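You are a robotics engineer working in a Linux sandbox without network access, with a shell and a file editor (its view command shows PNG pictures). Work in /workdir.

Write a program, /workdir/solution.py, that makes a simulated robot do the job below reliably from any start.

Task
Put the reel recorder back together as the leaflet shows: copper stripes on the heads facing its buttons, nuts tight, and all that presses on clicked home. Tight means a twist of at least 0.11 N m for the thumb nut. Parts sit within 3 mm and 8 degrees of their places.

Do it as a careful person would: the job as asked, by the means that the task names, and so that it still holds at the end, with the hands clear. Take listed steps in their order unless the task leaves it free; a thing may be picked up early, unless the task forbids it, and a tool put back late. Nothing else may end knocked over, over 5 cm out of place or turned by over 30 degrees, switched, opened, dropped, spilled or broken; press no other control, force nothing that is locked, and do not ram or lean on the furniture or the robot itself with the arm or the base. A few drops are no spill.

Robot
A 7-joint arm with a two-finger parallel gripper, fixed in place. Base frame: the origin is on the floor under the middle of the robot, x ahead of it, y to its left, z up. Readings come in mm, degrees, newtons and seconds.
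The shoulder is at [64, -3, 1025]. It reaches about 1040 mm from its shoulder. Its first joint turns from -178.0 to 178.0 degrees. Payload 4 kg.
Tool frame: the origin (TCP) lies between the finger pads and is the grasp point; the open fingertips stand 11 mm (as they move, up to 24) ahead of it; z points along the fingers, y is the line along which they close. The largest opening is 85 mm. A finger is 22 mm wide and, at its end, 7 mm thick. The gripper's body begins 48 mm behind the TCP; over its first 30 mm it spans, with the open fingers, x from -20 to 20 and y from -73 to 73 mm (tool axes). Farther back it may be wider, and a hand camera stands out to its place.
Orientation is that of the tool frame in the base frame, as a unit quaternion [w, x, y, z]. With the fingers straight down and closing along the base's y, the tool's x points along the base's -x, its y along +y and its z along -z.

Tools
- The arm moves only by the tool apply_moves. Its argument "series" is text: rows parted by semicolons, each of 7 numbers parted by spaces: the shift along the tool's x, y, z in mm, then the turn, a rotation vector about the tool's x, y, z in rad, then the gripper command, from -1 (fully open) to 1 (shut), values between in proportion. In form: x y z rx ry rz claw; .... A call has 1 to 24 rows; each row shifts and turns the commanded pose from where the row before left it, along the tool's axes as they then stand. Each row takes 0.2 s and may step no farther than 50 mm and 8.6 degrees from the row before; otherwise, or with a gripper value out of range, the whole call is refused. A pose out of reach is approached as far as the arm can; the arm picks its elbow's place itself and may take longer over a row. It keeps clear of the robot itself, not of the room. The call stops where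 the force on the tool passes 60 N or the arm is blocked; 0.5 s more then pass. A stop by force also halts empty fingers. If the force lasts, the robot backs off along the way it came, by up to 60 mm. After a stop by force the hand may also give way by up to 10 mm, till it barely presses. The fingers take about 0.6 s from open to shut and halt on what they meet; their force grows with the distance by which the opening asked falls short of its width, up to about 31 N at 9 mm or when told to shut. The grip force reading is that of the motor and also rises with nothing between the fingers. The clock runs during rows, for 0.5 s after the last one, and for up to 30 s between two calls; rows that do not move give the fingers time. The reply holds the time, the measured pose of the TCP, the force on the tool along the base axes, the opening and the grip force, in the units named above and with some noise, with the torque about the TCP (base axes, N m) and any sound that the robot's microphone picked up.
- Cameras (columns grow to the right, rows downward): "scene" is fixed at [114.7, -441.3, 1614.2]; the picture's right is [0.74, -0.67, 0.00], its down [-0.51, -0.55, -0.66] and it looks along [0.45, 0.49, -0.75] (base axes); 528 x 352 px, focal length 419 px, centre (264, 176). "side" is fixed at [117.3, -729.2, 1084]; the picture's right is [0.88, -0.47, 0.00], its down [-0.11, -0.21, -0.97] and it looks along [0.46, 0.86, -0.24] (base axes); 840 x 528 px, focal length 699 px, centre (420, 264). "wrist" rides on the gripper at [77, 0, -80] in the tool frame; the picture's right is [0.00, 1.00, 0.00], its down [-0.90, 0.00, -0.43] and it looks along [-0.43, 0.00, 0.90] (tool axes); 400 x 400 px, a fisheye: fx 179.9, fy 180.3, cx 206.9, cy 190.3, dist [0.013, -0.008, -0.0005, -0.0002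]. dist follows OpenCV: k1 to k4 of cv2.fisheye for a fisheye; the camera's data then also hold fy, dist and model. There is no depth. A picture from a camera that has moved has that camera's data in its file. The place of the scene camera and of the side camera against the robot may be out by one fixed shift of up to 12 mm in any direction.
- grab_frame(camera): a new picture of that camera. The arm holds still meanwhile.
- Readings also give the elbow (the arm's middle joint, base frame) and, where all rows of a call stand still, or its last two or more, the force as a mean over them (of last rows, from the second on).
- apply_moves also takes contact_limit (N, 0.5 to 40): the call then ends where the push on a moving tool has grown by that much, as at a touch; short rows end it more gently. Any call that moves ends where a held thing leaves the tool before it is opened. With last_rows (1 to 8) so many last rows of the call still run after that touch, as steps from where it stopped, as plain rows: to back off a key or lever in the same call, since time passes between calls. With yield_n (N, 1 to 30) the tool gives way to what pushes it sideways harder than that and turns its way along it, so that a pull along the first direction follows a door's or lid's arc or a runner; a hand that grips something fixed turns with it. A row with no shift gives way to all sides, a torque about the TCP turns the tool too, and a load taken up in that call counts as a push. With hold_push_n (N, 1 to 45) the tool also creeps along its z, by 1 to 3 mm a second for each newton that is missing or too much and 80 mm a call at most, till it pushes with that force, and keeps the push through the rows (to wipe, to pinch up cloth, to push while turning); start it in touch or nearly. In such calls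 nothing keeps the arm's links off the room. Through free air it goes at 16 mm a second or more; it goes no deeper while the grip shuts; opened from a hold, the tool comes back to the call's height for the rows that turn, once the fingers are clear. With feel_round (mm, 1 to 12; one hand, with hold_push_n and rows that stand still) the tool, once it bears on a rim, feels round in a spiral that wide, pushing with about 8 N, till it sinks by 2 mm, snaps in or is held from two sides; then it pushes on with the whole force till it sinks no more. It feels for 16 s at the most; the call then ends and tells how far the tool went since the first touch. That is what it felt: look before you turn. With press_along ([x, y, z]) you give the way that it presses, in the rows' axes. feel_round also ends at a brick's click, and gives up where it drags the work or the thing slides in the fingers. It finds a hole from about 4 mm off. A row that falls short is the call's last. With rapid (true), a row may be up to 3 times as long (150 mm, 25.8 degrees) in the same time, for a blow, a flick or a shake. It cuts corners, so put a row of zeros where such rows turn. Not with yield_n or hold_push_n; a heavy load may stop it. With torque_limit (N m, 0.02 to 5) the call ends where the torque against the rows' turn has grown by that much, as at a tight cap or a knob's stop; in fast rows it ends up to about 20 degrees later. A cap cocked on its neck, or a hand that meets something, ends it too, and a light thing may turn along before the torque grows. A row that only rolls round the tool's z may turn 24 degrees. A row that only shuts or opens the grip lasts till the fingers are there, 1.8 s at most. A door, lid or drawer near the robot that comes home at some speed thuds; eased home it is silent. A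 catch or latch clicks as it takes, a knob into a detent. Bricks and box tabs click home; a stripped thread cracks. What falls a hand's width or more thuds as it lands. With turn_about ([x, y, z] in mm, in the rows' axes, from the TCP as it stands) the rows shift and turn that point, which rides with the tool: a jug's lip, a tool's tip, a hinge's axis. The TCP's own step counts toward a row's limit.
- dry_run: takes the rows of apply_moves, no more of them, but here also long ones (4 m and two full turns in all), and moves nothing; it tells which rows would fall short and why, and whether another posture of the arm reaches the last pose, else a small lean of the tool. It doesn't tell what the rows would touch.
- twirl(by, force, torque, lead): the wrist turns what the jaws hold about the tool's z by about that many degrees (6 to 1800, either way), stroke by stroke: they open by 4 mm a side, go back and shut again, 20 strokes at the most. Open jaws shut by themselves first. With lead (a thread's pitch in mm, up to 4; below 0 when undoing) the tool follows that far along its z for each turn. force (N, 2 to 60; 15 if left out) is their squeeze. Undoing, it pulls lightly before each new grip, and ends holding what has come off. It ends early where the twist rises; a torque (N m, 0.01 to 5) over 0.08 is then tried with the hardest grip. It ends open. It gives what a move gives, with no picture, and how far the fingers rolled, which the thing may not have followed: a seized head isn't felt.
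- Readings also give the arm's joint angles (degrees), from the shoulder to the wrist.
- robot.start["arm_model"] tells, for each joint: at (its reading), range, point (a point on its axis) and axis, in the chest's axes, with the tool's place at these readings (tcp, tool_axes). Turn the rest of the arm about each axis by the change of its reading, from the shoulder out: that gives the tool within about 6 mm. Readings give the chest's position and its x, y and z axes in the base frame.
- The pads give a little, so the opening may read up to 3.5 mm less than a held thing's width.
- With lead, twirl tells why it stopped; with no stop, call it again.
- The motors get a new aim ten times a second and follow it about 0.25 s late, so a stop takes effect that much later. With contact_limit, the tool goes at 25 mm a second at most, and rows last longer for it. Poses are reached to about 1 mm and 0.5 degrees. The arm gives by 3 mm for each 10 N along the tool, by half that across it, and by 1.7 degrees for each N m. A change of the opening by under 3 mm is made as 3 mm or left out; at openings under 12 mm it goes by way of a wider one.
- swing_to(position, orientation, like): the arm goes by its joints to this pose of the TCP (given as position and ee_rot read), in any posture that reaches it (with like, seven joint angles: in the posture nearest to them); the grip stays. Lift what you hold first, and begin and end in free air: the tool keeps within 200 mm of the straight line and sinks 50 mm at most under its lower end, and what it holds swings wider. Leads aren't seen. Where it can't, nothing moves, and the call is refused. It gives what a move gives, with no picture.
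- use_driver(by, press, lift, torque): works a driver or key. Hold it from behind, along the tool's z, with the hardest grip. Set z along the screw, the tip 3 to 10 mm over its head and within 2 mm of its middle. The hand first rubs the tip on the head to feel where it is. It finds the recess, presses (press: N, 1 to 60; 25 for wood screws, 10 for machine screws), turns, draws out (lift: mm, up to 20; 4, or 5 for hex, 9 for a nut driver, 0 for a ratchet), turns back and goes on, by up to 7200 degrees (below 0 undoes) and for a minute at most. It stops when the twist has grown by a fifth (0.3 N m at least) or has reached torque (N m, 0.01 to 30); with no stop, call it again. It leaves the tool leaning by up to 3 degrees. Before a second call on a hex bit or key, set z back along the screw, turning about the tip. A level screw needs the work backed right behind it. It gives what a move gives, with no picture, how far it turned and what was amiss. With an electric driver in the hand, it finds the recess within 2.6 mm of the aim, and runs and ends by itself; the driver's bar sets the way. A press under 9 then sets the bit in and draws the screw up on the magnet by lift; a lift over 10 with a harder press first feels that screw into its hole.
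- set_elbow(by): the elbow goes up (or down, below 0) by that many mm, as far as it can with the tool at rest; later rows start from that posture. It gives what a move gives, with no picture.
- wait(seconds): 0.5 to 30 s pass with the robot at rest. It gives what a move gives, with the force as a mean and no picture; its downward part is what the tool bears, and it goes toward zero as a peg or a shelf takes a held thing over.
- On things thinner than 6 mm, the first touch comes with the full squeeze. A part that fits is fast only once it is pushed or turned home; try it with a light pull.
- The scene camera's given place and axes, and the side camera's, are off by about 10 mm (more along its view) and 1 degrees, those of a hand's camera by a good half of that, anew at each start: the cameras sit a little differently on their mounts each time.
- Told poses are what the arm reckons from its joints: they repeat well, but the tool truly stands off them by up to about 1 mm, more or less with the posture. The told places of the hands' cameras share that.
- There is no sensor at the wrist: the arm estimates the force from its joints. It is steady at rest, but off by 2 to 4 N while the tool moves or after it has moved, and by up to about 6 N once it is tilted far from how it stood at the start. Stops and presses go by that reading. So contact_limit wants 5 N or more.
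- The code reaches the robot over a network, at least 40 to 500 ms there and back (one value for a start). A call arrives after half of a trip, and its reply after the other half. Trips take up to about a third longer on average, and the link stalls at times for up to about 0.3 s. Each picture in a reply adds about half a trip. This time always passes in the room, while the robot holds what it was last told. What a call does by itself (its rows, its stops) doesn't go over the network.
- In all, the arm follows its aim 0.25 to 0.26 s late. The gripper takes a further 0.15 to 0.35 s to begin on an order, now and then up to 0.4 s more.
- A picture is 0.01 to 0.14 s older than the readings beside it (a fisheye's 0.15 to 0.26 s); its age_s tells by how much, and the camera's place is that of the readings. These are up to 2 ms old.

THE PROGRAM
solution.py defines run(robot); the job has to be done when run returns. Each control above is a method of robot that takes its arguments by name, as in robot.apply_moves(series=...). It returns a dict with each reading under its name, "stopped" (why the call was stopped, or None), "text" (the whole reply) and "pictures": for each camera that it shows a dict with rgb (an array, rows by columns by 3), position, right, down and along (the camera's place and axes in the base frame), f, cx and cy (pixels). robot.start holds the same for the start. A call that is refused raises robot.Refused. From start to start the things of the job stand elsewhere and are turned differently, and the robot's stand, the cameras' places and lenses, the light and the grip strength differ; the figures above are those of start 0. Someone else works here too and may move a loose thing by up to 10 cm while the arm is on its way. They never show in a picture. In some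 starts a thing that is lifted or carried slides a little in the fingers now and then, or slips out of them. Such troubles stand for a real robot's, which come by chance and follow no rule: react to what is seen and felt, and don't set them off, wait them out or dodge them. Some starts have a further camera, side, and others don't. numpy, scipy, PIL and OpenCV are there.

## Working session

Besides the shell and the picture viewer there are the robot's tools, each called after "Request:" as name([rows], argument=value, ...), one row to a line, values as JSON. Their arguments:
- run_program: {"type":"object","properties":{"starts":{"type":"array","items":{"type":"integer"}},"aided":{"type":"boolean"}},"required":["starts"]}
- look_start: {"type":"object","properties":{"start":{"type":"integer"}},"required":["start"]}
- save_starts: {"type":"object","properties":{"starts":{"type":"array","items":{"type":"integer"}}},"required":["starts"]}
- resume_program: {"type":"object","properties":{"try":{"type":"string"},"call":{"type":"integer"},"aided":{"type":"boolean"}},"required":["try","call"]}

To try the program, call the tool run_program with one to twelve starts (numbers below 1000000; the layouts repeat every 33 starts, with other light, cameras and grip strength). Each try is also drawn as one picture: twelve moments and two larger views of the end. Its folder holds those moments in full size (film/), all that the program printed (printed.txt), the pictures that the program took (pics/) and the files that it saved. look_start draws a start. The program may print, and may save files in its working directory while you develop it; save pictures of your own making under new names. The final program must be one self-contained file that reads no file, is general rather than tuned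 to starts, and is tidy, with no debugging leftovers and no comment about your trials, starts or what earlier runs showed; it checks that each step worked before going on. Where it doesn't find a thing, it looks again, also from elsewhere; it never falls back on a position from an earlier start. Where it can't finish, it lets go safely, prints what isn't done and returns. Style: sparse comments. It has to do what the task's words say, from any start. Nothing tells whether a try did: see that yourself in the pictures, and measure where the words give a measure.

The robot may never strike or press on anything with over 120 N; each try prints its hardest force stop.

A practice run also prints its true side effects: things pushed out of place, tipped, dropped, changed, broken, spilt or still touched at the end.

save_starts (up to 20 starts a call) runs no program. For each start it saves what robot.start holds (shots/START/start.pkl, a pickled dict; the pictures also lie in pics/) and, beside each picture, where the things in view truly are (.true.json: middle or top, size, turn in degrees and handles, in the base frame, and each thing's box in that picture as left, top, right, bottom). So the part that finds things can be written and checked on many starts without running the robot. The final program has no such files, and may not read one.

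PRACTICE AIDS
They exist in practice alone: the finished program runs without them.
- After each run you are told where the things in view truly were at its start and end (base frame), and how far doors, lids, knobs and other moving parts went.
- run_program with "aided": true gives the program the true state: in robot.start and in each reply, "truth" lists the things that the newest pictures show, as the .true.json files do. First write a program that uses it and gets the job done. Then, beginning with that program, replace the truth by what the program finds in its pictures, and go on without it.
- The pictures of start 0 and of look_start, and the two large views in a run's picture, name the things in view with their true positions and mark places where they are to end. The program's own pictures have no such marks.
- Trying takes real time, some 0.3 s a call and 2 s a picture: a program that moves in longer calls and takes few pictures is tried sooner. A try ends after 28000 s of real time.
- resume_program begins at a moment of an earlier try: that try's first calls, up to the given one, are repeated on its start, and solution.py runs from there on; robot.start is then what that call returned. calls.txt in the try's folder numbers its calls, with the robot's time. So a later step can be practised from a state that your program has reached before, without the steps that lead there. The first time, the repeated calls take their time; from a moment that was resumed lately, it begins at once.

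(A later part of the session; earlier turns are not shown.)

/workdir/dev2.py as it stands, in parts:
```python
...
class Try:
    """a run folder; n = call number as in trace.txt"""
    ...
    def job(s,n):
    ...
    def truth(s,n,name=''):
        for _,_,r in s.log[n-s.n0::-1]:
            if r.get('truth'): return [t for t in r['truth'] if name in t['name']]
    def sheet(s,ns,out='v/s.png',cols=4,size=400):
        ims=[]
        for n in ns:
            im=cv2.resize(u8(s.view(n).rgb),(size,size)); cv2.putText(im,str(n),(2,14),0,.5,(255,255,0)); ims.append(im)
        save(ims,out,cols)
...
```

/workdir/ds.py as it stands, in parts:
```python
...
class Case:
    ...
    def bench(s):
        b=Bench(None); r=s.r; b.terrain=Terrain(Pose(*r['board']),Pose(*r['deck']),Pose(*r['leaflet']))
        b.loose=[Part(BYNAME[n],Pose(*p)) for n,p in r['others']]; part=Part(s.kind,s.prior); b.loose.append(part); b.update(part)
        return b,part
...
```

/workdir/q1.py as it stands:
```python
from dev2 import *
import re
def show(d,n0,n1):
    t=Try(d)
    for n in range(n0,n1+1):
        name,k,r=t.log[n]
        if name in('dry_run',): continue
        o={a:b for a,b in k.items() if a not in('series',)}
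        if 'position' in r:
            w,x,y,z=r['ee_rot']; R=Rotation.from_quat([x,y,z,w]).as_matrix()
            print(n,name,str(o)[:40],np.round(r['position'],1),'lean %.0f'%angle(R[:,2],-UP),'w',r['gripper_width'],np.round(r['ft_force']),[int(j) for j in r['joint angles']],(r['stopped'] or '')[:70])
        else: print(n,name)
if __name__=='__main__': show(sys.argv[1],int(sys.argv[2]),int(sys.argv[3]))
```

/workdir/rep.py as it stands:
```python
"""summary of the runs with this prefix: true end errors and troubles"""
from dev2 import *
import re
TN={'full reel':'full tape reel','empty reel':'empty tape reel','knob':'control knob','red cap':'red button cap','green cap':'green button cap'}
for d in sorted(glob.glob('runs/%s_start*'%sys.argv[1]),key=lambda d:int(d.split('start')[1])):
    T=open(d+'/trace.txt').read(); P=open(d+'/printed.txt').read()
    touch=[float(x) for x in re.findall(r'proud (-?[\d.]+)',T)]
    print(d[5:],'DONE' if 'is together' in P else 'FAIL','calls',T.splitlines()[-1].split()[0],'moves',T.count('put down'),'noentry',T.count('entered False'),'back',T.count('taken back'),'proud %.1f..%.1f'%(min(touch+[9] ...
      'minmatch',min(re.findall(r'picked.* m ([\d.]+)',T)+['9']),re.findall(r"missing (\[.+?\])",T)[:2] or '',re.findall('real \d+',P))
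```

```bash
cd /workdir
python3 rep.py 023 | cut -c1-220; ls runs/023_start8 | head -8; ls runs/023_start8/pics | wc -l
```

```text
023_start1 DONE calls 869 moves 13 noentry 0 back 0 proud -0.5..0.1 trouble 0 slips 0 minmatch 1.04  ['real 3645']
023_start2 DONE calls 844 moves 12 noentry 1 back 0 proud -0.4..0.6 trouble 1 slips 0 minmatch 1.00  ['real 3940']
023_start8 FAIL calls 962 moves 7 noentry 0 back 0 proud -0.7..-0.4 trouble 16 slips 3 minmatch 1.23  ['real 3682']
023_start11 DONE calls 919 moves 12 noentry 1 back 0 proud -0.5..-0.1 trouble 4 slips 1 minmatch 1.33  ['real 3559']
023_start13 DONE calls 760 moves 8 noentry 0 back 0 proud -0.4..0.0 trouble 1 slips 0 minmatch 1.33  ['real 3617']
023_start15 FAIL calls 431 moves 1 noentry 0 back 0 proud 9.0..-9.0 trouble 10 slips 0 minmatch 1.15  ['real 975']
023_start16 DONE calls 797 moves 8 noentry 0 back 0 proud -0.7..-0.5 trouble 2 slips 1 minmatch 1.18  ['real 3741']
023_start17 DONE calls 837 moves 8 noentry 1 back 0 proud -0.6..-0.4 trouble 2 slips 1 minmatch 1.56  ['real 3934']
023_start18 DONE calls 1041 moves 12 noentry 2 back 0 proud -1.3..-0.7 trouble 11 slips 2 minmatch 1.34 ["['guide roller']"] ['real 4472']
023_start19 DONE calls 938 moves 9 noentry 0 back 0 proud -0.9..-0.3 trouble 7 slips 1 minmatch 1.43  ['real 4063']
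023_start20 DONE calls 808 moves 8 noentry 0 back 0 proud -0.5..0.2 trouble 1 slips 0 minmatch 1.22  ['real 3679']
023_start21 DONE calls 745 moves 8 noentry 1 back 0 proud -0.5..0.2 trouble 0 slips 0 minmatch 1.40  ['real 3594']
calls.txt
calls_full.txt
film
film.png
log.pkl
pics
printed.txt
refits.pkl
406/workdir/rep.py:9: SyntaxWarning: invalid escape sequence '\d'
  'minmatch',min(re.findall(r'picked.* m ([\d.]+)',T)+['9']),re.findall(r"missing (\[.+?\])",T)[:2] or '',re.findall('real \d+',P))
```

```bash
cd /workdir && grep -n -A32 "== fetch head cover" runs/023_start15/trace.txt | head -50 | cut -c1-150
```

```text
32:152 == fetch head cover real 494
33-155   refit 1 head cover p[430.9 314.9 762.1] tilt 0 yaw -2 m 2.35
34-160   refit 2 head cover p[431.  315.6 762.1] tilt 0 yaw -2 m 2.44
35-163   refit 3 head cover p[431.  315.8 762.1] tilt 0 yaw -2 m 2.40
36-168   refit 4 head cover p[430.9 315.6 762.1] tilt 0 yaw -1 m 2.41
37-174 !! pick Trouble the grip on the head cover failed
38-174 !! fetch Trouble the grip on the head cover failed
39:174 == fetch head cover real 532
40-176   refit 1 head cover p[431.  315.4 762.1] tilt 0 yaw -2 m 2.40
41-181   refit 2 head cover p[430.9 316.  762.1] tilt 0 yaw -2 m 2.36
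42-184   refit 3 head cover p[430.8 316.1 762.1] tilt 0 yaw -1 m 2.38
43-189   refit 4 head cover p[430.6 316.  762.1] tilt 0 yaw -1 m 2.39
44-195 !! pick Trouble the grip on the head cover failed
45-195 !! fetch Trouble the grip on the head cover failed
46:195 == fetch head cover real 568
47-197   refit 1 head cover p[429.9 315.3 762.1] tilt 0 yaw -2 m 2.40
48-202   refit 2 head cover p[429.9 316.2 762.1] tilt 0 yaw -2 m 2.33
49-205   refit 3 head cover p[430.  316.1 762.1] tilt 0 yaw -1 m 2.37
50-210   refit 4 head cover p[430.  315.9 762.1] tilt 0 yaw -1 m 2.38
51-216 !! pick Trouble the grip on the head cover failed
52-216 !! fetch Trouble the grip on the head cover failed
53:216 == fetch head cover real 610
54-218   refit 1 head cover p[430.6 315.2 762.1] tilt 0 yaw -2 m 2.40
55-223   refit 2 head cover p[430.6 316.  762.1] tilt 0 yaw -2 m 2.33
56-226   refit 3 head cover p[430.2 315.9 762.1] tilt 0 yaw -1 m 2.36
57-231   refit 4 head cover p[430.2 315.7 762.1] tilt 0 yaw -1 m 2.36
58-237 !! pick Trouble the grip on the head cover failed
59-237 !! fetch Trouble the grip on the head cover failed
60:237 == fetch head cover real 647
61-239   refit 1 head cover p[430.2 314.8 762.1] tilt 0 yaw -2 m 2.38
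62-244   refit 2 head cover p[430.1 315.8 762.1] tilt 0 yaw -1 m 2.33
63-247   refit 3 head cover p[430.  315.8 762.1] tilt 0 yaw -1 m 2.36
64-252   refit 4 head cover p[429.9 315.6 762.1] tilt 0 yaw -1 m 2.36
65-258 !! pick Trouble the grip on the head cover failed
66-258 !! fetch Trouble the grip on the head cover failed
67-260   unwind [27, 25, -23, 59, 10, 96, 41] [-5, -10, -3, 104, -1, 66, 2]
68-294 calibrated [ 4.9 -0.7  8.3 -1.1  1.1  0.  -0.4 -0.8 -0.2 -0.1] [449.7 158.9 823.8] 176.81
69-325 search 9 views; missing [] min match 1.44
70:325 == fetch head cover real 781
71-329   refit 1 head cover p[429.7 315.4 761.8] tilt 0 yaw -1 m 2.35
72-333   refit 2 head cover p[429.5 315.9 761.8] tilt 0 yaw -2 m 2.37
73-336   refit 3 head cover p[429.1 315.7 761.8] tilt 0 yaw -1 m 2.39
74-341   refit 4 head cover p[429.4 315.5 761.8] tilt 0 yaw -1 m 2.40
75-347 !! pick Trouble the grip on the head cover failed
76-347 !! fetch Trouble the grip on the head cover failed
77:347 == fetch head cover real 827
78-349   refit 1 head cover p[429.9 315.7 761.8] tilt 0 yaw -1 m 2.40
79-354   refit 2 head cover p[429.9 316.1 761.8] tilt 0 yaw -1 m 2.41
80-357   refit 3 head cover p[429.7 315.8 761.8] tilt 0 yaw -1 m 2.41
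81-362   refit 4 head cover p[429.6 315.7 761.8] tilt 0 yaw -1 m 2.41
```

```bash
cd /workdir && python3 q1.py 023_start15 168 174; python3 q1.py 023_start15 211 216; python3 q1.py 023_start15 342 347;  python3 - <<'E'
from dev2 import *
t=Try('023_start15')
print(t.truth(168,'cover'))
t.sheet([155,160,163,168],size=400)
E
```

```text
168 grab_frame
169 apply_moves {} [431.4 315.6 809.4] lean 0 w 84.8 [ 0. -0.  2.] [28, 41, -19, 96, 18, 44, 32] 
170 apply_moves {'contact_limit': 10} [430.6 315.8 778.3] lean 0 w 84.8 [-2.  0.  3.] [29, 44, -17, 97, 19, 40, 31] 
171 apply_moves {} [431.1 315.3 779.9] lean 0 w 80.1 [-1.  1.  4.] [28, 44, -18, 97, 19, 41, 32] 
172 apply_moves {} [431.1 315.3 778.9] lean 0 w 85.1 [-0.  1.  1.] [28, 45, -18, 97, 19, 41, 32] 
173 apply_moves {'contact_limit': 10} [431.5 315.5 791.7] lean 0 w 85.1 [0. 1. 1.] [28, 43, -18, 96, 18, 42, 32] 
174 apply_moves {} [431.  315.8 816.2] lean 0 w 85.1 [-1.  2.  0.] [27, 41, -19, 95, 17, 46, 33] 
211 apply_moves {} [429.7 316.2 800.3] lean 0 w 85.1 [-1.  0.  2.] [27, 43, -21, 96, 20, 44, 30] 
212 apply_moves {'contact_limit': 10} [430.6 316.4 769.8] lean 0 w 85.1 [0. 2. 0.] [28, 46, -19, 97, 21, 40, 29] 
213 apply_moves {} [430.6 316.4 770. ] lean 0 w 80.1 [1. 1. 0.] [28, 46, -19, 97, 21, 40, 29] 
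214 apply_moves {} [430.6 316.3 770. ] lean 0 w 85.1 [0. 2. 0.] [28, 46, -19, 97, 22, 39, 29] 
215 apply_moves {'contact_limit': 10} [430.5 316.5 782. ] lean 0 w 85.1 [1. 2. 1.] [27, 44, -20, 97, 21, 41, 29] 
216 apply_moves {} [430.  316.1 807.5] lean 0 w 85.1 [-1. -1.  1.] [26, 42, -21, 96, 20, 44, 30] 
342 apply_moves {} [429.6 315.1 808.4] lean 0 w 85.1 [-0.  1.  0.] [28, 42, -19, 96, 18, 45, 32] 
343 apply_moves {'contact_limit': 10} [429.7 315.8 778.7] lean 0 w 85.1 [ 0.  2. -1.] [28, 45, -18, 97, 19, 41, 31] 
344 apply_moves {} [429.5 316.  778.7] lean 0 w 80.1 [1. 1. 1.] [28, 45, -18, 97, 19, 41, 31] 
345 apply_moves {} [429.5 316.  778.7] lean 0 w 85.1 [1. 1. 1.] [28, 45, -18, 97, 19, 41, 31] 
346 apply_moves {'contact_limit': 10} [429.4 316.1 791.3] lean 0 w 85.1 [1. 1. 2.] [28, 43, -18, 96, 19, 42, 32] 
347 apply_moves {} [429.3 316.2 816.1] lean 0 w 85.1 [-1.  1.  2.] [27, 41, -19, 95, 18, 46, 33] 
[]
```

View /workdir/v/s.png

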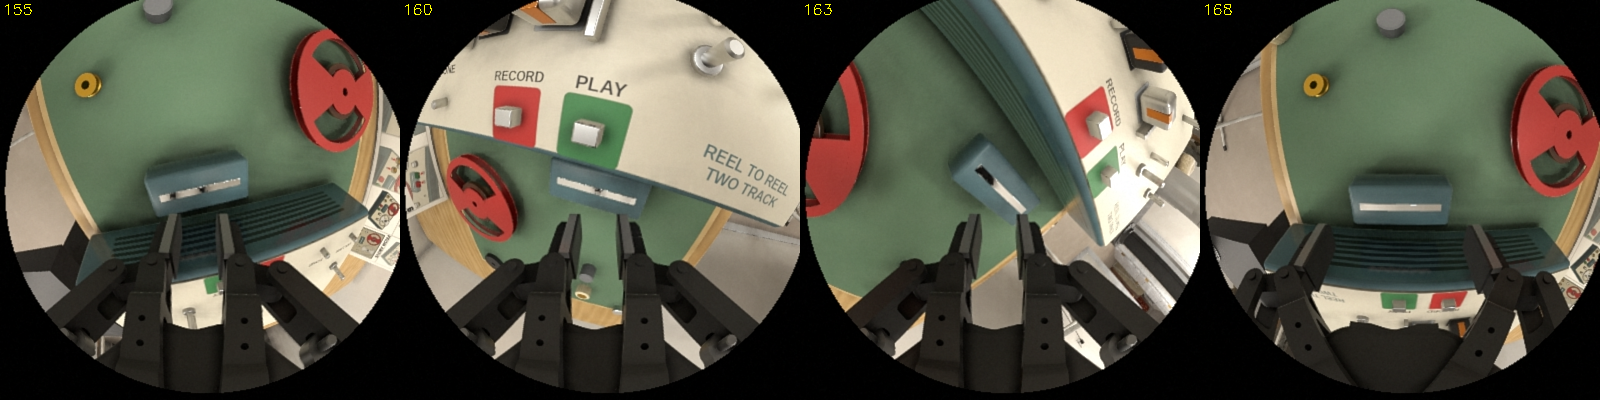

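```bash
cd /workdir && python3 - <<'E'
from dev2 import *
import re,collections
S={}
for d in sorted(glob.glob('runs/023_start*')):
    t=Try(d)
    for _,_,r in t.log:
        for x in r.get('truth') or []:
            S.setdefault(x['name'],set()).add(tuple(np.round(x.get('size',[0])).tolist()))
for k,v in S.items(): print(k,sorted(v)[:3],len(v))
W=collections.defaultdict(list)
for d in sorted(glob.glob('runs/023_start*')):
    for m in re.finditer(r'picked (.+?) p\[.* tilt (\d+).* w ([\d.]+)',open(d+'/trace.txt').read()): W[m[1]].append(float(m[3]))
for k,v in W.items(): print(k,sorted(collections.Counter(np.round(v).astype(int).tolist()).items()))
E
```

```text
reel recorder deck [(300.0, 235.0, 111.0)] 1
reel table [(46.0, 44.0, 10.0)] 1
full tape reel [(127.0, 124.0, 12.0)] 1
guide roller [(18.0, 18.0, 12.0)] 1
empty tape reel [(127.0, 124.0, 12.0)] 1
pinch roller [(24.0, 24.0, 12.0)] 1
reel keeper [(20.0, 20.0, 20.0)] 1
control knob [(24.0, 24.0, 17.0)] 1
thumb nut [(22.0, 22.0, 12.0)] 1
erase head [(20.0, 18.0, 20.0)] 1
erase head [(18, 15), (20, 1)]
play head [(18, 15), (20, 6)]
head cover [(36, 13), (80, 1)]
guide roller [(16, 4), (17, 15), (18, 9)]
pinch roller [(22, 1), (23, 3), (24, 12)]
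thumb nut [(21, 1), (22, 41)]
reel table [(44, 7), (45, 9), (46, 17)]
full reel [(58, 38)]
empty reel [(46, 35)]
reel keeper [(16, 2), (17, 8), (18, 15)]
red cap [(23, 16), (24, 1)]
green cap [(23, 13)]
knob [(23, 3), (24, 22)]
```

```bash
cd /workdir && grep -A26 "== fetch green cap" runs/023_start8/trace.txt | head -24 | cut -c1-150; echo; grep -B3 -A1 "pick Trouble" runs/023_start18/trace.txt | grep -v "fetch Trouble" | cut -c1-150 | head -36; echo;  grep -B2 "pick Trouble" runs/023_start19/trace.txt | cut -c1-150
```

```text
761 == fetch green cap real 3442
764   refit 1 green cap p[272.9 -41.6 756.2] tilt 0 yaw -129 m 1.10
768   refit 2 green cap p[273.  -41.6 756.2] tilt 0 yaw -130 m 1.27
772   refit 3 green cap p[273.3 -41.4 756.2] tilt 0 yaw -130 m 1.37
772 !! fetch Trouble there is no way to grip the green cap
772 == fetch green cap real 3457
775   refit 4 green cap p[273.1 -41.5 756.2] tilt 0 yaw -129 m 1.33
775 !! fetch Trouble there is no way to grip the green cap
775 == fetch green cap real 3462
778   refit 5 green cap p[273.3 -41.4 756.2] tilt 0 yaw -130 m 1.20
778 !! fetch Trouble there is no way to grip the green cap
778 == fetch green cap real 3466
781   refit 6 green cap p[273.3 -41.6 756.2] tilt 0 yaw -129 m 1.22
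781 !! fetch Trouble there is no way to grip the green cap
781 == fetch green cap real 3470
784   refit 6 green cap p[273.4 -41.6 756.2] tilt 0 yaw -129 m 1.30
784 !! fetch Trouble there is no way to grip the green cap
786   unwind [-7, -12, -1, 102, 11, 88, 105] [-7, -10, -5, 103, -1, 67, 2]
819 !! calibrate Trouble the views of the deck disagree
821   unwind [30, 7, 6, 87, 19, 94, -23] [-5, -11, -3, 104, -1, 66, 1]
855 !! calibrate Trouble the views of the deck disagree
857   unwind [30, 7, 7, 87, 19, 93, -23] [-5, -10, -3, 103, -1, 67, 1]
891 !! calibrate Trouble the views of the deck disagree
893   unwind [30, 7, 6, 87, 19, 94, -23] [-5, -11, -3, 104, -1, 66, 2]

94 == fetch erase head real 293
97   refit 1 erase head p[495.6 304.8 759.3] tilt 0 yaw -157 m 1.32
100   refit 2 erase head p[495.8 304.6 759.3] tilt 0 yaw -156 m 1.44
100 !! pick Trouble the erase head lies otherwise than it seemed
--
264 == fetch pinch roller real 851
267   refit 1 pinch roller p[468.1 -79.4 755.3] tilt 0 yaw -79 m 1.32
270   refit 2 pinch roller p[467.9 -79.6 755.3] tilt 0 yaw -79 m 1.43
275 !! pick Trouble the grip on the pinch roller failed
275 == fetch pinch roller real 877
278   refit 1 pinch roller p[467.9 -79.3 755.3] tilt 0 yaw -79 m 1.33
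280   refit 2 pinch roller p[467.9 -79.4 755.3] tilt 0 yaw -79 m 1.36
285 !! pick Trouble the grip on the pinch roller failed
285 == fetch pinch roller real 902
287   refit 1 pinch roller p[467.8 -79.5 755.3] tilt 0 yaw -79 m 1.33
292   refit 2 pinch roller p[467.8 -79.5 755.3] tilt 0 yaw -79 m 1.46
297 !! pick Trouble the grip on the pinch roller failed
297 == fetch pinch roller real 932
302   refit 1 pinch roller p[467.8 -79.3 755.3] tilt 0 yaw -79 m 1.28
306   refit 2 pinch roller p[467.8 -79.3 755.3] tilt 0 yaw -79 m 1.38
311 !! pick Trouble the grip on the pinch roller failed
311 == fetch pinch roller real 960
314   refit 1 pinch roller p[467.8 -79.3 755.3] tilt 0 yaw -79 m 1.34
317   refit 2 pinch roller p[467.8 -79.5 755.3] tilt 0 yaw -79 m 1.45
322 !! pick Trouble the grip on the pinch roller failed

273   refit 3 thumb nut p[398.4 431.7 748.5] tilt 16 yaw 123 m 1.84
277   refit 4 thumb nut p[398.2 431.7 748.6] tilt 16 yaw 123 m 1.84
283 !! pick Trouble the grip on the thumb nut failed
--
298   unwind [44, 32, -25, 69, -166, -81, 70] [63, 33, 20, 64, -11, 83, 16]
301   refit 4 thumb nut p[398.4 431.8 748.6] tilt 17 yaw 123 m 1.83
307 !! pick Trouble the grip on the thumb nut failed
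--
316   refit 3 thumb nut p[399.3 431.5 748.5] tilt 16 yaw 123 m 1.80
320   refit 4 thumb nut p[399.1 431.3 748.6] tilt 16 yaw 123 m 1.82
326 !! pick Trouble the grip on the thumb nut failed
--
337   refit 3 thumb nut p[399.8 430.8 748.7] tilt 17 yaw 123 m 1.79
341   refit 4 thumb nut p[399.7 430.7 748.6] tilt 16 yaw 123 m 1.86
347 !! pick Trouble the grip on the thumb nut failed
--
358   refit 3 thumb nut p[399.3 430.8 748.4] tilt 15 yaw 123 m 1.78
362   refit 4 thumb nut p[399.1 431.  748.6] tilt 16 yaw 123 m 1.79
368 !! pick Trouble the grip on the thumb nut failed
```

```bash
cd /workdir && python3 q1.py 023_start18 269 275; python3 q1.py 023_start18 317 322; grep -A8 "322 !! fetch" runs/023_start18/trace.txt | cut -c1-150; grep -m1 -A3 "picked pinch" runs/023_start18/trace.txt | cut -c1-150; echo; grep -n "force" runs/023_start13/calls_full.txt | grep -i stopped | cut -c1-260 | head -3; python3 - <<'E'
from dev2 import *
t=Try('023_start13')
for n,(name,k,r) in enumerate(t.log):
    if r.get('stopped') and ('force' in r['stopped'] or 'block' in r['stopped']): print(n,name,r['stopped'][:200])
E
```

```text
269 apply_moves {} [468.1 -79.1 817.5] lean 0 w 37.5 [-2.  3.  2.] [0, 33, 15, 111, -13, 37, -39] 
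270 grab_frame
271 apply_moves {} [467.9 -79.7 804.6] lean 0 w 37.5 [1. 1. 0.] [0, 34, 15, 111, -14, 35, -39] 
272 apply_moves {'contact_limit': 10} [468.4 -80.1 791.1] lean 0 w 37.5 [-2.  2.  2.] [-1, 36, 14, 111, -15, 33, -38] stopped in row 6: the force on the tool changed by as much as was aske
273 apply_moves {} [468.4 -80.1 791.2] lean 0 w 37.5 [-1.  2.  2.] [-1, 36, 14, 111, -15, 33, -38] 
274 apply_moves {'contact_limit': 10} [468.  -79.3 802.4] lean 0 w 37.5 [-1.  1. -2.] [-1, 34, 14, 111, -15, 35, -38] 
275 apply_moves {} [468.3 -79.7 827.5] lean 0 w 37.5 [-0.  1.  2.] [0, 31, 16, 110, -13, 39, -39] 
317 grab_frame
318 apply_moves {} [467.8 -79.7 809.5] lean 0 w 37.5 [-1.  1.  1.] [1, 34, 17, 111, -16, 36, -37] 
319 apply_moves {'contact_limit': 10} [468.  -79.2 790.8] lean 0 w 37.5 [-1.  2.  3.] [0, 36, 16, 112, -16, 33, -36] stopped in row 6: the force on the tool changed by as much as was aske
320 apply_moves {} [468.  -79.2 790.9] lean 0 w 37.5 [-1.  2.  3.] [0, 36, 16, 112, -16, 33, -36] 
321 apply_moves {'contact_limit': 10} [467.7 -79.  802.9] lean 0 w 37.5 [-1.  1.  1.] [0, 34, 17, 111, -16, 35, -37] 
322 apply_moves {} [467.8 -79.2 827.7] lean 0 w 37.5 [0. 2. 0.] [2, 32, 18, 110, -14, 39, -38] 
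322 !! fetch Trouble the grip on the pinch roller failed
324   unwind [5, 14, 23, 75, -5, 91, -47] [-4, -10, -3, 104, -1, 66, 1]
358 calibrated [ 5.1  5.4  4.5 -0.1  0.6  0.  -0.4  0.2 -1.5 -0.5] [468.6 117.3 824. ] 92.43
383 search 8 views; missing [] min match 1.07
383 == fetch pinch roller real 1086
386   refit 1 pinch roller p[467.7 -79.2 755. ] tilt 0 yaw -48 m 1.56
388   refit 2 pinch roller p[467.8 -79.2 755. ] tilt 0 yaw -48 m 1.57
392 picked pinch roller p[467.8 -79.2 755. ] tilt 0 yaw -48 m 1.57 w 24.0 held [-3.   0.  21.7] pitch 10
399 put down at [ 462. -184.  777.]
392 picked pinch roller p[467.8 -79.2 755. ] tilt 0 yaw -48 m 1.57 w 24.0 held [-3.   0.  21.7] pitch 10
399 put down at [ 462. -184.  777.]
402   refit 1 pinch roller p[ 463.  -183.8  755. ] tilt 0 yaw -135 m 1.60
406   refit 2 pinch roller p[ 463.2 -184.1  755. ] tilt 0 yaw -135 m 1.62

110:110 apply_moves {'series': 6, 'contact_limit': 7} t 163.9 p [370.0, 32.7, 857.4] F [2.6, -1.7, 1.0] w 17.9 j [16, 18, 13, 127, -7, 35, -86]  stopped in row 5: the force on the tool changed by as much as was asked; the commanded pose now lies on the ro 
133:133 apply_moves {'series': 6, 'contact_limit': 7} t 203.1 p [370.9, -3.8, 858.4] F [0.7, -1.3, 0.0] w 17.9 j [-20, 20, -24, 126, 13, 36, 76]  stopped in row 5: the force on the tool changed by as much as was asked; the commanded pose now lies on the ro 
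134:134 apply_moves {'series': 3, 'hold_push_n': 30, 'press_along': [-0.002826848064408186, -1.9977724836806477e-06, 0.999996004455033], 'feel_round': 3} t 207.2 p [370.2, -2.9, 848.1] F [1.4, -2.2, 0.3] w 17.9 j [-18, 21, -22, 127, 14, 34, 75] snap stopped in
110 apply_moves stopped in row 5: the force on the tool changed by as much as was asked; the commanded pose now lies on the row's line, as far along as the tool got
133 apply_moves stopped in row 5: the force on the tool changed by as much as was asked; the commanded pose now lies on the row's line, as far along as the tool got
134 apply_moves stopped in row 3: the force on the tool passed its limit at 71 N (the readings are from after the stop); the commanded pose is now the measured one
153 apply_moves stopped in row 8: the force on the tool changed by as much as was asked; the commanded pose now lies on the row's line, as far along as the tool got
197 apply_moves stopped in row 8: the force on the tool changed by as much as was asked; the commanded pose now lies on the row's line, as far along as the tool got
203 apply_moves stopped in row 8: the force on the tool changed by as much as was asked; the commanded pose now lies on the row's line, as far along as the tool got
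234 apply_moves stopped in row 8: the force on the tool changed by as much as was asked; the commanded pose now lies on the row's line, as far along as the tool got
279 apply_moves stopped in row 8: the force on the tool changed by as much as was asked; the commanded pose now lies on the row's line, as far along as the tool got
303 apply_moves stopped in row 5: the force on the tool changed by as much as was asked; the commanded pose now lies on the row's line, as far along as the tool got
305 apply_moves stopped in row 5: the force on the tool changed by as much as was asked; the commanded pose now lies on the row's line, as far along as the tool got
315 apply_moves stopped in row 7: the force on the tool changed by as much as was asked; the commanded pose now lies on the row's line, as far along as the tool got
332 apply_moves stopped in row 5: the force on the tool changed by as much as was asked; the commanded pose now lies on the row's line, as far along as the tool got
335 apply_moves stopped in row 5: the force on the tool changed by as much as was asked; the commanded pose now lies on the row's line, as far along as the tool got
345 apply_moves stopped in row 6: the force on the tool changed by as much as was asked; the commanded pose now lies on the row's line, as far along as the tool got
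363 apply_moves stopped in row 6: the force on the tool changed by as much as was asked; the commanded pose now lies on the row's line, as far along as the tool got
365 apply_moves stopped in row 5: the force on the tool changed by as much as was asked; the commanded pose now lies on the row's line, as far along as the tool got
375 apply_moves stopped in row 7: the force on the tool changed by as much as was asked; the commanded pose now lies on the row's line, as far along as the tool got
399 apply_moves stopped in row 12: the force on the tool changed by as much as was asked; the commanded pose now lies on the row's line, as far along as the tool got
416 apply_moves stopped in row 5: the force on the tool changed by as much as was asked; the commanded pose now lies on the row's line, as far along as the tool got
423 apply_moves stopped in row 12: the force on the tool changed by as much as was asked; the commanded pose now lies on the row's line, as far along as the tool got
519 apply_moves stopped in row 10: the force on the tool changed by as much as was asked; the commanded pose now lies on the row's line, as far along as the tool got
615 apply_moves stopped in row 9: the force on the tool changed by as much as was asked; the commanded pose now lies on the row's line, as far along as the tool got
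632 apply_moves stopped in row 7: the force on the tool changed by as much as was asked; the commanded pose now lies on the row's line, as far along as the tool got
652 apply_moves stopped in row 7: the force on the tool changed by as much as was asked; the commanded pose now lies on the row's line, as far along as the tool got
672 apply_moves stopped in row 5: the force on the tool changed by as much as was asked; the commanded pose now lies on the row's line, as far along as the tool got
714 apply_moves stopped in row 6: the force on the tool changed by as much as was asked; the commanded pose now lies on the row's line, as far along as the tool got
740 apply_moves stopped in row 6: the force on the tool changed by as much as was asked; the commanded pose now lies on the row's line, as far along as the tool got
759 apply_moves stopped in row 6: the force on the tool changed by as much as was asked; the commanded pose now lies on the row's line, as far along as the tool got
```

```bash
cd /workdir && cat src/f_seeing.py
```

```text
# ---------------------------------------------------------------- seeing parts

LEAST_MATCH = 0.3


def tones(rgb):
    logs = np.log(rgb + 6)
    return np.stack([logs[..., 0] - logs[..., 1], logs[..., 2] - logs[..., 1], logs.mean(-1)], -1)


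def likelihood(deviation, spread):
    """The log likelihood of a colour, with heavy tails and a floor for colours that nothing explains."""
    density = (1 + ((deviation / spread) ** 2).sum(-1) / 8) ** -5.5 / (14 * np.prod(spread, -1))
    return np.log(density + 0.08)


class Glimpse:
    """What a view shows round one spot, as a small pinhole picture weighed against the bare table."""

    def __init__(self, view, terrain, centre, half, step, others, wide=False):
        self.view, self.half = view, int(half / step)
        self.range = np.linalg.norm(centre - view.camera.p)
        self.camera = Pose(view.camera.p, align(view.camera.R[:, 2], centre - view.camera.p) @ view.camera.R)
        self.focal, self.weight = self.range / step, (view.focal[0] / self.range) ** 2
        rays = plan_grid(Pose(np.zeros(3), self.camera.R), (self.half, self.half), 1, self.focal)
        rgb, self.free = view.lookup(view.camera.p + rays)
        self.colour = tones(rgb) - terrain.tint(view)
        behind = terrain.backdrop(view.camera.p, rays)
        expected, room = BACKDROPS[behind], behind == ROOM
        self.free[behind == PRINT] = 0
        if not wide and centre[2] < terrain.deck.p[2] - 20:
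            self.free[crosses(view.camera.p, rays, terrain.deck, 0, centred(np.add(DECK_HALF, 1)))] = 0
        if room.any():
            expected[room] = np.median(self.colour[room], 0)
        blur = self.range / view.focal[0] / step
        expected = cv2.GaussianBlur(expected, (0, 0), blur)
        deviation = self.colour - expected
        plain = (np.linalg.norm(deviation[..., :2], axis=-1) < 0.08) & (self.free > 0.5) & ~room
        light = np.r_[np.median(deviation[plain, :2], 0), np.percentile(deviation[plain, 2], 60)] if plain.mean() > 0.05 else 0
        self.colour, deviation = np.float32(self.colour - light), deviation - light
        change = cv2.morphologyEx(expected, cv2.MORPH_GRADIENT, np.ones((2 * int(blur + 1) + 1,) * 2))
        shadow = np.clip(-deviation[..., 2:], 0, 1)
        spread = [0.04, 0.04, 0.12] + 0.35 * change + shadow * [0.07, 0.07, 0.3] + room[..., None] * [0.05, 0.05, 0.3]
        self.bare = np.float32(likelihood(deviation, spread))
        self.ignore(other for other in others if np.linalg.norm(other.pose.p - centre) < other.kind.radius + 2 * half)

    def ignore(self, parts):
        for part in parts:
            cv2.fillConvexPoly(self.free, cv2.convexHull(np.round(self.project(part.cloud)).astype(np.int32)), 0)
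        self.stacks = {}

    def project(self, points):
        local = self.camera.inverse @ points
        return local[..., :2] * self.focal / np.maximum(local[..., 2:], 10) + self.half

    def evidence(self, material):
        """Per pixel, how much likelier the lit and the unlit material are than the bare table."""
        lit, lit_spread, unlit, unlit_spread = np.float32(MATERIALS[material])
        odds = np.dstack([likelihood(self.colour - lit, lit_spread), likelihood(self.colour - unlit, unlit_spread)])
        odds = np.maximum(odds, odds[..., ::-1] - 2) - self.bare[..., None]
        if material == 'chrome':
            odds[..., 1] = np.logaddexp(odds[..., 1], 0) - 0.4
        return 3 * np.tanh(odds / 4) * self.free[..., None]

    def signs(self, material):
        return np.maximum(self.evidence(material)[..., 0], 0)

    def score(self, kind, places, turns, count):
        """The evidence for a part at each of many poses."""
        points, normals, materials, area = kind.surface(count)
        names, index = np.unique(materials, return_inverse=True)
        key, size = tuple(names), 2 * self.half + 1
        if key not in self.stacks:
            self.stacks[key] = np.vstack([self.evidence(name) for name in names])
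        offset = ((places - self.camera.p) @ self.camera.R).astype(np.float32)
        local = (self.camera.R.T @ turns).astype(np.float32) @ points.T + offset[..., None]
        scale = np.float32(self.focal) / local[:, 2]
        column, row = [np.clip(local[:, i] * scale + self.half, 0, size - 1) for i in (0, 1)]
        odds = cv2.remap(self.stacks[key], column, row + (index * size).astype(np.float32), cv2.INTER_LINEAR)
        to_eye = unit(self.camera.p - places).astype(np.float32)
        facing = (to_eye[:, None] @ turns.astype(np.float32))[:, 0] @ normals.T
        upward = turns[:, 2].astype(np.float32) @ normals.T
        mirrored = 2 * facing * upward - to_eye[:, 2:]
        lit = np.clip(np.where(np.isin(names, METALS)[index], 2 * mirrored + 0.3, 1.3 * upward - 0.1), 0, 1)
        return (np.maximum(facing, 0) * (odds[..., 1] + lit * (odds[..., 0] - odds[..., 1]))).sum(1) * area * self.weight

    def marks(self, kind, pose):
        """The pixels that show a part's marks where a pose has them, less those that do not."""
        total = 0.0
        for normal, mark, contrast, plain in kind.marked_faces():
            facing = pose.R @ normal @ unit(self.camera.p - pose.p)
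            if facing > 0.25:
                on_mark, on_plain = self.project(pose @ mark), self.project(pose @ plain)
                ground = np.median(sample(self.colour, on_plain), 0)
                shown = np.clip((sample(self.colour, on_mark) - ground) @ contrast - 1, -1, 1)
                total += facing * shown @ sample(self.free, on_mark)
        return total * kind.surface(int(kind.radius ** 2 * 8))[3] * self.weight

    def crispness(self, kind, pose):
        """The share of a part's edges that the picture shows as edges."""
        points, normals = kind.creases()
        pixels = self.project(pose @ points)
        seen = sample(self.free, pixels) * (normals @ pose.R.T @ unit(self.camera.p - pose.p) > -0.1)
        slopes = np.gradient(cv2.GaussianBlur(self.colour, (0, 0), 0.7), axis=(0, 1))
        steepness = np.square(slopes).sum((0, 3)) * (self.focal / self.view.focal[0] / 0.06) ** 2
        return np.tanh(sample(np.float32(steepness), pixels)) @ seen / (seen.sum() + 1)

    def spill(self, kind, pose):
        """How far the part's colour goes on beyond its outline."""
        outside = np.ones(self.free.shape, np.uint8)
        cv2.fillConvexPoly(outside, cv2.convexHull(np.round(self.project(pose @ kind.cloud)).astype(np.int32)), 0)
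        away = cv2.distanceTransform(outside, cv2.DIST_L2, 3) * self.range / self.focal
        ring = (away > 3) & (away < 9)
        return self.signs(kind.body)[ring].sum() / (self.free[ring].sum() + 20)

    def area(self, kind, pose):
        """How much of a part is in the picture."""
        points, normals, _, area = kind.surface(300)
        facing = np.maximum(normals @ pose.R.T @ unit(self.camera.p - pose.p), 0)
        return facing @ sample(self.free, self.project(pose @ points)) * area * self.weight


def match(kind, pose, glimpse):
    """The mean evidence per pixel for a part at a pose."""
    return glimpse.score(kind, pose.p[None], pose.R[None], 600)[0] / (glimpse.area(kind, pose) + 20)


def climb(value, places, turns, spread, rounds, rng, keep=8, brood=120):
    """Random search for the poses of highest value; spread holds the first shifts (3) and turns (3)."""
    values = value(places, turns)
    for shrink in np.geomspace(1, 0.2, rounds):
        best = np.argsort(-values)[:keep]
        parents = rng.choice(best, brood)
        change = rng.normal(size=(brood, 6)) * spread * shrink * rng.choice([0, 0.4, 1, 1], (brood, 6))
        young = places[parents] + change[:, :3], spin(np.radians(change[:, 3:])) @ turns[parents]
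        values = np.r_[values[best], value(*young)]
        places, turns = np.vstack([places[best], young[0]]), np.vstack([turns[best], young[1]])
    best = values.argmax()
    return values[best], Pose(places[best], turns[best])


def orient(kind, pose, glimpses, terrain):
    """Of the poses with one outline, the one that the marks speak for: its evidence, its lead over the next, the pose."""
    # A part that has toppled off the board has its top away from it.
    local = terrain.board.inverse @ pose.p
    likely = UP + 0.5 * unit(terrain.board.R @ (local - np.clip(local, (-430, -150, -99), (430, 150, 99))))
    options = []
    for twin in pose.R @ kind.twins:
        shifts = [] if kind.two_faced else [(0, 0, 0), *(1.2 * np.eye(3)), *(-1.2 * np.eye(3))]
        shown = [sum(glimpse.marks(kind, Pose(pose.p + shift, twin)) for glimpse in glimpses) for shift in shifts]
        options.append((max(shown, default=0) + 3 * twin[:, 2] @ likely, twin))
    (shown, twin), (next_best, _) = sorted(options, key=lambda option: -option[0])[:2]
    return shown, np.inf if kind.two_faced else shown - next_best, Pose(pose.p, twin)


def fit_part(kind, glimpses, terrain, near, within, detail=1200):
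    """The resting pose near a place that best explains the glimpses."""
    rng = np.random.default_rng(0)
    lifts = (PEDESTAL, 0) if kind in (FULL_REEL, EMPTY_REEL) else (0,)
    standing, lying = [np.eye(3)], [turn('x', 90)] + [turn('x', -90), turn('y', 90), turn('y', -90)] * (not kind.round)
    postures = [(standing, 0, lift, 1.0) for lift in lifts] + [(standing, 22, 0, 0.95)]
    if kind.radius < 20 or not kind.round:
        postures += [(lying, 0, 0, 0.97), ([turn('x', 180)], 0, 0, 0.95), (lying, 15, 0, 0.87)]

    def valuer(lean, lift, count):
        def value(places, turns):
            sunk = terrain.settle(kind, places, turns, lean > 0)
            places[:, 2] += lift
            score = sum(glimpse.score(kind, places, turns, count) for glimpse in glimpses)
            return score - abs(score) * np.clip((sunk - lift) / 20, 0, 0.18 if lean else 0.5)
        return value

    def polish(pose, lean, lift):
        spread = np.array([0.8, 0.8, 0, lean / 6, lean / 6, 7])
        return climb(valuer(lean, lift, detail), pose.p[None], pose.R[None], spread, 6, rng, 4, 60)

    found = []
    for bases, lean, lift, trust in postures:
        count = 200 if kind.round and bases is not lying and not lean else 600
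        turns = spin(rng.uniform(0, 2 * np.pi, (count, 1)) * UP) @ np.array(bases)[rng.integers(len(bases), size=count)]
        turns = spin(np.radians(rng.normal(size=(count, 3)) * [lean, lean, 0])) @ turns
        places = near + rng.uniform(-within, within, (count, 3)) * [1, 1, 0]
        score, pose = climb(valuer(lean, lift, 260), places, turns, np.array([2.5, 2.5, 0, lean / 2, lean / 2, 20]), 6, rng)
        found.append((score * trust, pose, lean, lift, trust))
    found.sort(key=lambda option: -option[0])
    options = []
    for rough, pose, lean, lift, trust in found[:4]:
        if not options or rough > 0.82 * found[0][0]:
            score, pose = polish(pose, lean, lift)
            shown, lead, twin = orient(kind, pose, glimpses, terrain)
            if (twin.R * pose.R).sum() < 2.9:
                score, pose = polish(twin, lean, lift)
            crisp = np.mean([glimpse.crispness(kind, pose) for glimpse in glimpses])
            options.append((score * (trust + 0.4 * crisp) + 3 * shown, score, lead, pose))
    worth, score, lead, pose = max(options, key=lambda option: option[0])
    rivals = [option[0] for option in options if angle(kind.like(option[3], pose).R[:, 2], pose.R[:, 2]) > 25]
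    area = sum(glimpse.area(kind, pose) for glimpse in glimpses)
    score -= 1.5 * area * np.mean([glimpse.spill(kind, pose) for glimpse in glimpses])
    return Part(kind, pose, score, score / (area + 20), lead > 12 and max(rivals, default=0) < 0.93 * worth)


def best_views(views, terrain, point, count):
    """The nearest views that show a point unhidden."""
    ring = point + np.array([level(a) * 10 for a in range(0, 360, 90)])
    clear = [view for view in views if view.lookup(ring)[1].min() > 0.5 and terrain.shows(view.camera.p, point)]
    clear.sort(key=lambda view: np.linalg.norm(view.camera.p - point) * (1 + angle(view.camera.p - point, UP) / 150))
    return clear[:count]


def find_parts(views, terrain, wanted, known):
    """Looks for the wanted kinds all over the views, the big ones first."""
    found, wide = [], []
    for view in views:
        ahead = unit(view.camera.R[:, 2] - UP)
        middle = view.camera.p + ahead * (terrain.board.p[2] - view.camera.p[2]) / ahead[2]
        far = np.linalg.norm(middle - view.camera.p)
        wide.append(Glimpse(view, terrain, middle, 1.5 * far, far / 150, known, wide=True))
    floor = plan_grid(terrain.board.shifted(terrain.board.R[:, 1] * 90), (TABLE_BOX[1] - 30, 300), 3)
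    floor[..., 2] += terrain.ground[terrain.cells(floor)[0]]
    for least, most in ((60, 99), (20, 60), (0, 20)):
        kinds = [kind for kind in wanted if least < kind.radius <= most]
        options = []
        for spot, likely in hot_spots(wide, floor, kinds):
            views_of = best_views(views, terrain, spot, 3)
            half = max(kind.radius for kind in likely) + 20
            glimpses = [Glimpse(view, terrain, spot, half, half / 45, known + found) for view in views_of]
            if glimpses:
                fits = {kind: fit_part(kind, glimpses, terrain, spot, 5 + kind.radius / 6, 600) for kind in likely}
                options.append((fits, sum(glimpse.weight for glimpse in glimpses)))
        chosen = assign(options, kinds)
        for glimpse in wide:
            glimpse.ignore(chosen)
        found += chosen
    return found


def hot_spots(wide, floor, kinds):
    """Places where the colours of these kinds gather, each with the kinds that it may be."""
    heats, peaks = {}, []
    for kind in dict.fromkeys(kinds):
        points = floor + UP * (0.75 * kind.size[2] + PEDESTAL * (kind.radius > 60))
        total, weight = 0.0, 0.05
        for glimpse in wide:
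            pixels = glimpse.project(points)
            near = (200 / np.linalg.norm(points - glimpse.camera.p, axis=-1)) ** 4
            total = total + near * sample(glimpse.signs(kind.body), pixels)
            weight = weight + near * sample(glimpse.free, pixels)
        heat = cv2.GaussianBlur(total / weight, (0, 0), kind.radius / 6)
        heats[kind] = ndimage.maximum_filter(heat, int(kind.radius / 4) * 2 + 1)
        peaks += [(heat[top], top, points[top]) for top in map(tuple, np.argwhere((heat == heats[kind]) & (heat > 0.3)))]
    spots = []
    for _, top, point in sorted(peaks, key=lambda peak: -peak[0]):
        if all(np.linalg.norm((spot - point)[:2]) > 10 for spot, _ in spots):
            spots.append((point, [kind for kind in heats if heats[kind][top] > 0.2]))
    return spots[:2 * len(kinds) + 6]


def assign(options, kinds):
    """Shares the spots out among the kinds so that most is explained and no two parts overlap."""
    gains = np.array([[fits[kind].score / weight if kind in fits and fits[kind].match > LEAST_MATCH else 0
                       for kind in kinds] for fits, weight in options]).reshape(len(options), len(kinds))
    while True:
        pairs = sorted(zip(*linear_sum_assignment(-gains)), key=lambda pair: -gains[pair])
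        parts = [(pair, options[pair[0]][0][kinds[pair[1]]]) for pair in pairs if gains[pair] > 0]
        clashes = [pair for i, (pair, part) in enumerate(parts) for _, other in parts[:i]
                   if np.linalg.norm(part.pose.p - other.pose.p) < 0.75 * (part.kind.half[1] + other.kind.half[1])]
        if not clashes:
            return [part for _, part in parts]
        gains[clashes[0][0], [kind is kinds[clashes[0][1]] for kind in kinds]] = 0
```

```bash
cd /workdir && cat src/d_terrain.py && sed -n 95,143p src/a_head.py; python3 - <<'E'
from dev2 import *
t=Try('023_start18'); t.sheet([267,270,317,388],size=400)
j=t.job(270)
for p in j.bench.loose:
    if np.linalg.norm(p.pose.p-[468,-79,755])<120: print(p.kind.name,p.pose.p.round(0),round(p.pose.tilt))
print([(x['name'],np.round(x['middle']).tolist()) for x in t.truth(270) if np.linalg.norm(np.array(x['middle'])-[468,-79,755])<120])
E
```

```text
# ---------------------------------------------------------------- obstacles

TABLE_BOX, LEAFLET_BOX, LEAFLET_SLOPE = (-595, 595, -206, 520), (-213, 213, 0, 195), np.tan(np.radians(60))
POSTS = [(-70, 45, 4, 36), (70, 45, 4, 36), (-115, -43, 6, 25), (115, -43, 6, 25), (60, -60, 6, 25), (60, -40, 3, 18),
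         (-118, -95, 3, 10), (-73, -95, 3, 10), (-12, -99, 6, 8), (26, -99, 6, 8), (-33, -50, 5, 8), (3, -50, 7, 8)]
PEDESTAL = 12.0
RAILS = [(-51, -48, -65, -35), (18, 21, -65, -35)]


def crosses(eye, rays, frame, height, box):
    """Which rays pass through a level rectangle."""
    start, along = frame.inverse @ eye, rays @ frame.R
    far = (height - start[2]) / np.minimum(along[..., 2], -1e-6)
    return inside(start[0] + far * along[..., 0], start[1] + far * along[..., 1], box) & (far > 0)


class Terrain:
    """The height of everything on the table, per millimetre of the board's frame."""
    HALF = np.array([820, 560])

    def __init__(self, board, deck, leaflet=None):
        self.board, self.deck, self.leaflet = board, deck, leaflet
        x, y = np.meshgrid(*[np.arange(-half, half + 1, dtype=np.float32) for half in self.HALF], sparse=True)

        def seen_from(frame):
            shift = frame.inverse @ board
            return [x * a + y * b + c for a, b, c in np.c_[shift.R[:2, :2], shift.p[:2]].astype(np.float32)]

        u, v = seen_from(deck)
        self.ground = np.float32(-BOARD_HEIGHT) * ~inside(x, y, centred(BOARD_HALF))
        self.ground[inside(u, v, centred(DECK_HALF))] = DECK_HEIGHT
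        self.fixed = self.ground.copy()
        for pu, pv, radius, height in POSTS:
            self.fixed[(abs(u - pu) < radius) & (abs(v - pv) < radius)] = DECK_HEIGHT + height
        for rail in RAILS:
            self.fixed[inside(u, v, rail)] = DECK_HEIGHT + 10
        if leaflet:
            across, back = seen_from(leaflet)
            stand = inside(across, back, LEAFLET_BOX, 8)
            self.fixed[stand] = (back[stand] + 8) * LEAFLET_SLOPE
        self.fixed[(abs(x) > TABLE_BOX[1] + 110) & (y > TABLE_BOX[2])] = 1000
        self.place([])

    def cells(self, points):
        local = self.board.inverse @ points
        column, row = np.moveaxis(np.clip(np.round(local[..., :2] + self.HALF), 0, 2 * self.HALF).astype(int), -1, 0)
        return (row, column), local[..., 2]

    def place(self, clouds, blanket=0):
        """Makes these point clouds the loose obstacles, and a blanket of that height over all the ground."""
        loose = self.ground + blanket
        for cloud in clouds:
            np.maximum.at(loose, *self.cells(cloud))
        self.heights = np.maximum(self.fixed, cv2.morphologyEx(loose, cv2.MORPH_CLOSE, np.ones((5, 5), np.uint8)))
        self.widened = {}

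    def gap(self, points, margin):
        """The least height of the points over whatever lies within margin; a wide one allows for unseen parts."""
        if margin not in self.widened:
            disc = cv2.getStructuringElement(cv2.MORPH_ELLIPSE, (2 * margin + 1,) * 2)
            self.widened[margin] = cv2.dilate(np.maximum(self.heights, self.ground + 20 * (margin > 10)), disc)
        cells, z = self.cells(points)
        return (z - self.widened[margin][cells]).min(-1)

    def ground_at(self, point):
        return self.board.p[2] + self.ground[self.cells(point)[0]]

    def uneven(self, point, radius):
        return np.ptp(self.ground_at(point + radius * np.array([level(a) for a in range(0, 360, 20)]))) > 0

    def settle(self, kind, places, turns, leaning):
        """Lowers parts onto the ground, and tells by how many millimetres each is from a true rest."""
        points = kind.surface(300 if leaning else 100)[0] @ turns.transpose(0, 2, 1)

        def under(scale):
            return self.ground[self.cells(places[:, None] + points * [scale, scale, 1])[0]]

        resting, depth = (under(0.9) - points[..., 2]).max(1), -points[..., 2].min(1)
        if leaning:
            places[:, 2] = self.board.p[2] + resting
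            ground = under(1.2)
            on_step = np.where(ground > ground.min(1, keepdims=True), ground - points[..., 2], -99).max(1)
            return np.maximum(np.maximum(resting - ground.min(1) - depth, resting - on_step) - 1, 0)
        places[:, 2] = self.board.p[2] + self.ground[self.cells(places)[0]] + depth
        return resting + self.board.p[2] - places[:, 2]

    def backdrop(self, eye, rays):
        """What the rays would meet with no part on the table."""
        meets = partial(crosses, eye, rays)
        behind = np.full(rays.shape[:-1], ROOM)
        behind[meets(self.board, -BOARD_HEIGHT, TABLE_BOX)] = TABLE
        for height in range(0, 200 if self.leaflet else 0, 12):
            behind[meets(self.leaflet, height, np.add(LEAFLET_BOX, (-12, 12, height / LEAFLET_SLOPE - 8, 10)))] = PRINT
        behind[meets(self.board, 0, centred(BOARD_HALF))] = BORDER
        behind[meets(self.board, 0, centred(MAT_HALF))] = MAT
        for depth in np.linspace(0, DECK_HEIGHT, 6):
            behind[meets(self.deck, -depth, centred(DECK_HALF))] = WALL
        behind[meets(self.deck, 0, centred(PLATE_HALF))] = PLATE
        if (behind == PLATE).any():
            for box in (RED_SQUARE, GREEN_SQUARE, BLACK_SEAT, GREY_SEAT):
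                behind[meets(self.deck, 0, np.add(box, (-1, 1, -1, 1)))] = PRINT
        return behind

    def tint(self, view):
        """A view's exposure and colour cast, from the surfaces of known colour."""
        rays = plan_grid(Pose(np.zeros(3), view.camera.R), (1.2, 1.2), 0.03, 1)
        behind = self.backdrop(view.camera.p, rays)
        rgb, free = view.lookup(view.camera.p + rays)
        known = (free > 0.5) & (behind < WALL)
        return np.median((tones(rgb) - BACKDROPS[behind])[known], 0) if known.sum() > 50 else np.float32([0, 0, 4.6])

    def tool_gap(self, tool, opening, margin):
        fingers, body = gripper_points(round(opening))
        low = self.gap(tool @ fingers, margin)
        return low if low < 0 else min(low, self.gap(tool @ body, max(margin, 5)) - 3)

    def shows(self, eye, point):
        """Whether neither the deck nor the leaflet stands between."""
        cells, z = self.cells(point + (eye - point) * np.linspace(0.08, 1, 60)[:, None])
        return (z > self.fixed[cells]).all()

    def in_sight(self, eye, point):
        return self.gap(point + unit(eye - point) * np.arange(22, 130, 4.0)[:, None], 3) > 0


def paint_leaflet(x, y):
    foot = inside(x, y, (*LEAFLET_BOX[:2], 0, 45))
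    return np.where(foot, 1.0, -1.0 * inside(x, y, (LEAFLET_BOX[0] - 30, LEAFLET_BOX[1] + 30, -30, 45)))


def spot_leaflet(views, terrain):
    """The frame of the leaflet's lower edge: where no view sees bare table behind the board."""
    frame = terrain.board @ flat(0, 250, -BOARD_HEIGHT, 0)
    grid = plan_grid(frame, (540, 345), 3)
    wood = np.full(grid.shape[:2], np.nan)
    for view in views:
        rgb, free = view.lookup(grid)
        blue = (tones(rgb) - terrain.tint(view))[..., 1]
        seen = (free > 0.5) & (terrain.backdrop(view.camera.p, grid - view.camera.p) == TABLE)
        wood = np.fmax(wood, np.where(seen, np.clip((-0.28 - blue) * 12, -1, 1), np.nan))
    _, x, y, yaw = match_pattern(np.nan_to_num(-wood).astype(np.float32), paint_leaflet, 255, 3, np.arange(-20, 21.0))
    return frame @ flat(x, y, 0, yaw)

    def shifted(self, by):
        return Pose(self.p + by, self.R)


def flat(x, y, z, yaw):
    return Pose(np.array([x, y, z], float), turn('z', yaw))


# ---------------------------------------------------------------- the gripper

def tip_ahead(opening):
    return np.sqrt(57.15 ** 2 - (opening / 2 - 5.2) ** 2) - 32.5


def tube(sections, step):
    """Points on the outside of a body given by its sections (x0, x1, y0, y1, z)."""
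    x0, x1, y0, y1, z = sections[0]
    points = [(x, y, z) for x in np.arange(x0, x1, step) for y in np.arange(y0, y1, step)]
    for a, b in zip(np.array(sections[:-1], float), np.array(sections[1:], float)):
        for x0, x1, y0, y1, z in np.linspace(a, b, int(abs(b - a).max() / step) + 2):
            xs = np.linspace(x0, x1, int(abs(x1 - x0) / step) + 2)
            ys = np.linspace(y0, y1, int(abs(y1 - y0) / step) + 2)
            points += [(x, y, z) for x in xs for y in (y0, y1)] + [(x, y, z) for x in (x0, x1) for y in ys]
    return np.array(points)


@lru_cache(None)
def gripper_pieces(opening):
    """The gripper as convex point sets in the tool frame; the camera sees the first seven."""
    w, tip = opening / 2, tip_ahead(opening)
    knuckle, crank = w + 30, (54 + 0.42 * w, -66 - 0.5 * w)
    finger = [tube([(-11, 11, w, w + 7.5, tip), (-11, 11, w, w + 7.5, tip - 6)], 4),
              tube([(-11, 11, w, w + 13.5, tip - 6), (-11, 11, w, w + 13.5, tip - 36)], 4),
              tube([(-14, 14, w, w + 16, tip - 36), (-15, 15, w - 3, knuckle, tip - 43),
                    (-19, 19, 0, crank[0] + 2, crank[1])], 7)]
    return finger + [piece * [1, -1, 1] for piece in finger] + [
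        tube([(-20, 20, -25, 25, -48), (-20, 20, -45, 45, -80)], 10),
        tube([(-56, 96, -20, 20, -79), (-56, 96, -20, 20, -115)], 10),
        tube([(-38, 38, -45, 45, -98), (-46, 82, -46, 46, -140), (-46, 82, -46, 46, -200),
              (-46, 46, -46, 46, -210), (-46, 46, -46, 46, -340)], 18)]


@lru_cache(None)
def gripper_points(opening):
    """Points of the fingers, and points of all the rest."""
    pieces = gripper_pieces(opening)
    return np.vstack([pieces[i] for i in (0, 1, 3, 4)]), np.vstack([pieces[i] for i in (2, 5, 6, 7, 8)])

green cap [ 399. -127.  756.] 0
reel keeper [377. -81. 759.] 0
thumb nut [ 519. -123.  755.] 0
pinch roller [467. -79. 755.] 0Traceback (most recent call last):
  File "<stdin>", line 6, in <module>
KeyError: 'middle'
```

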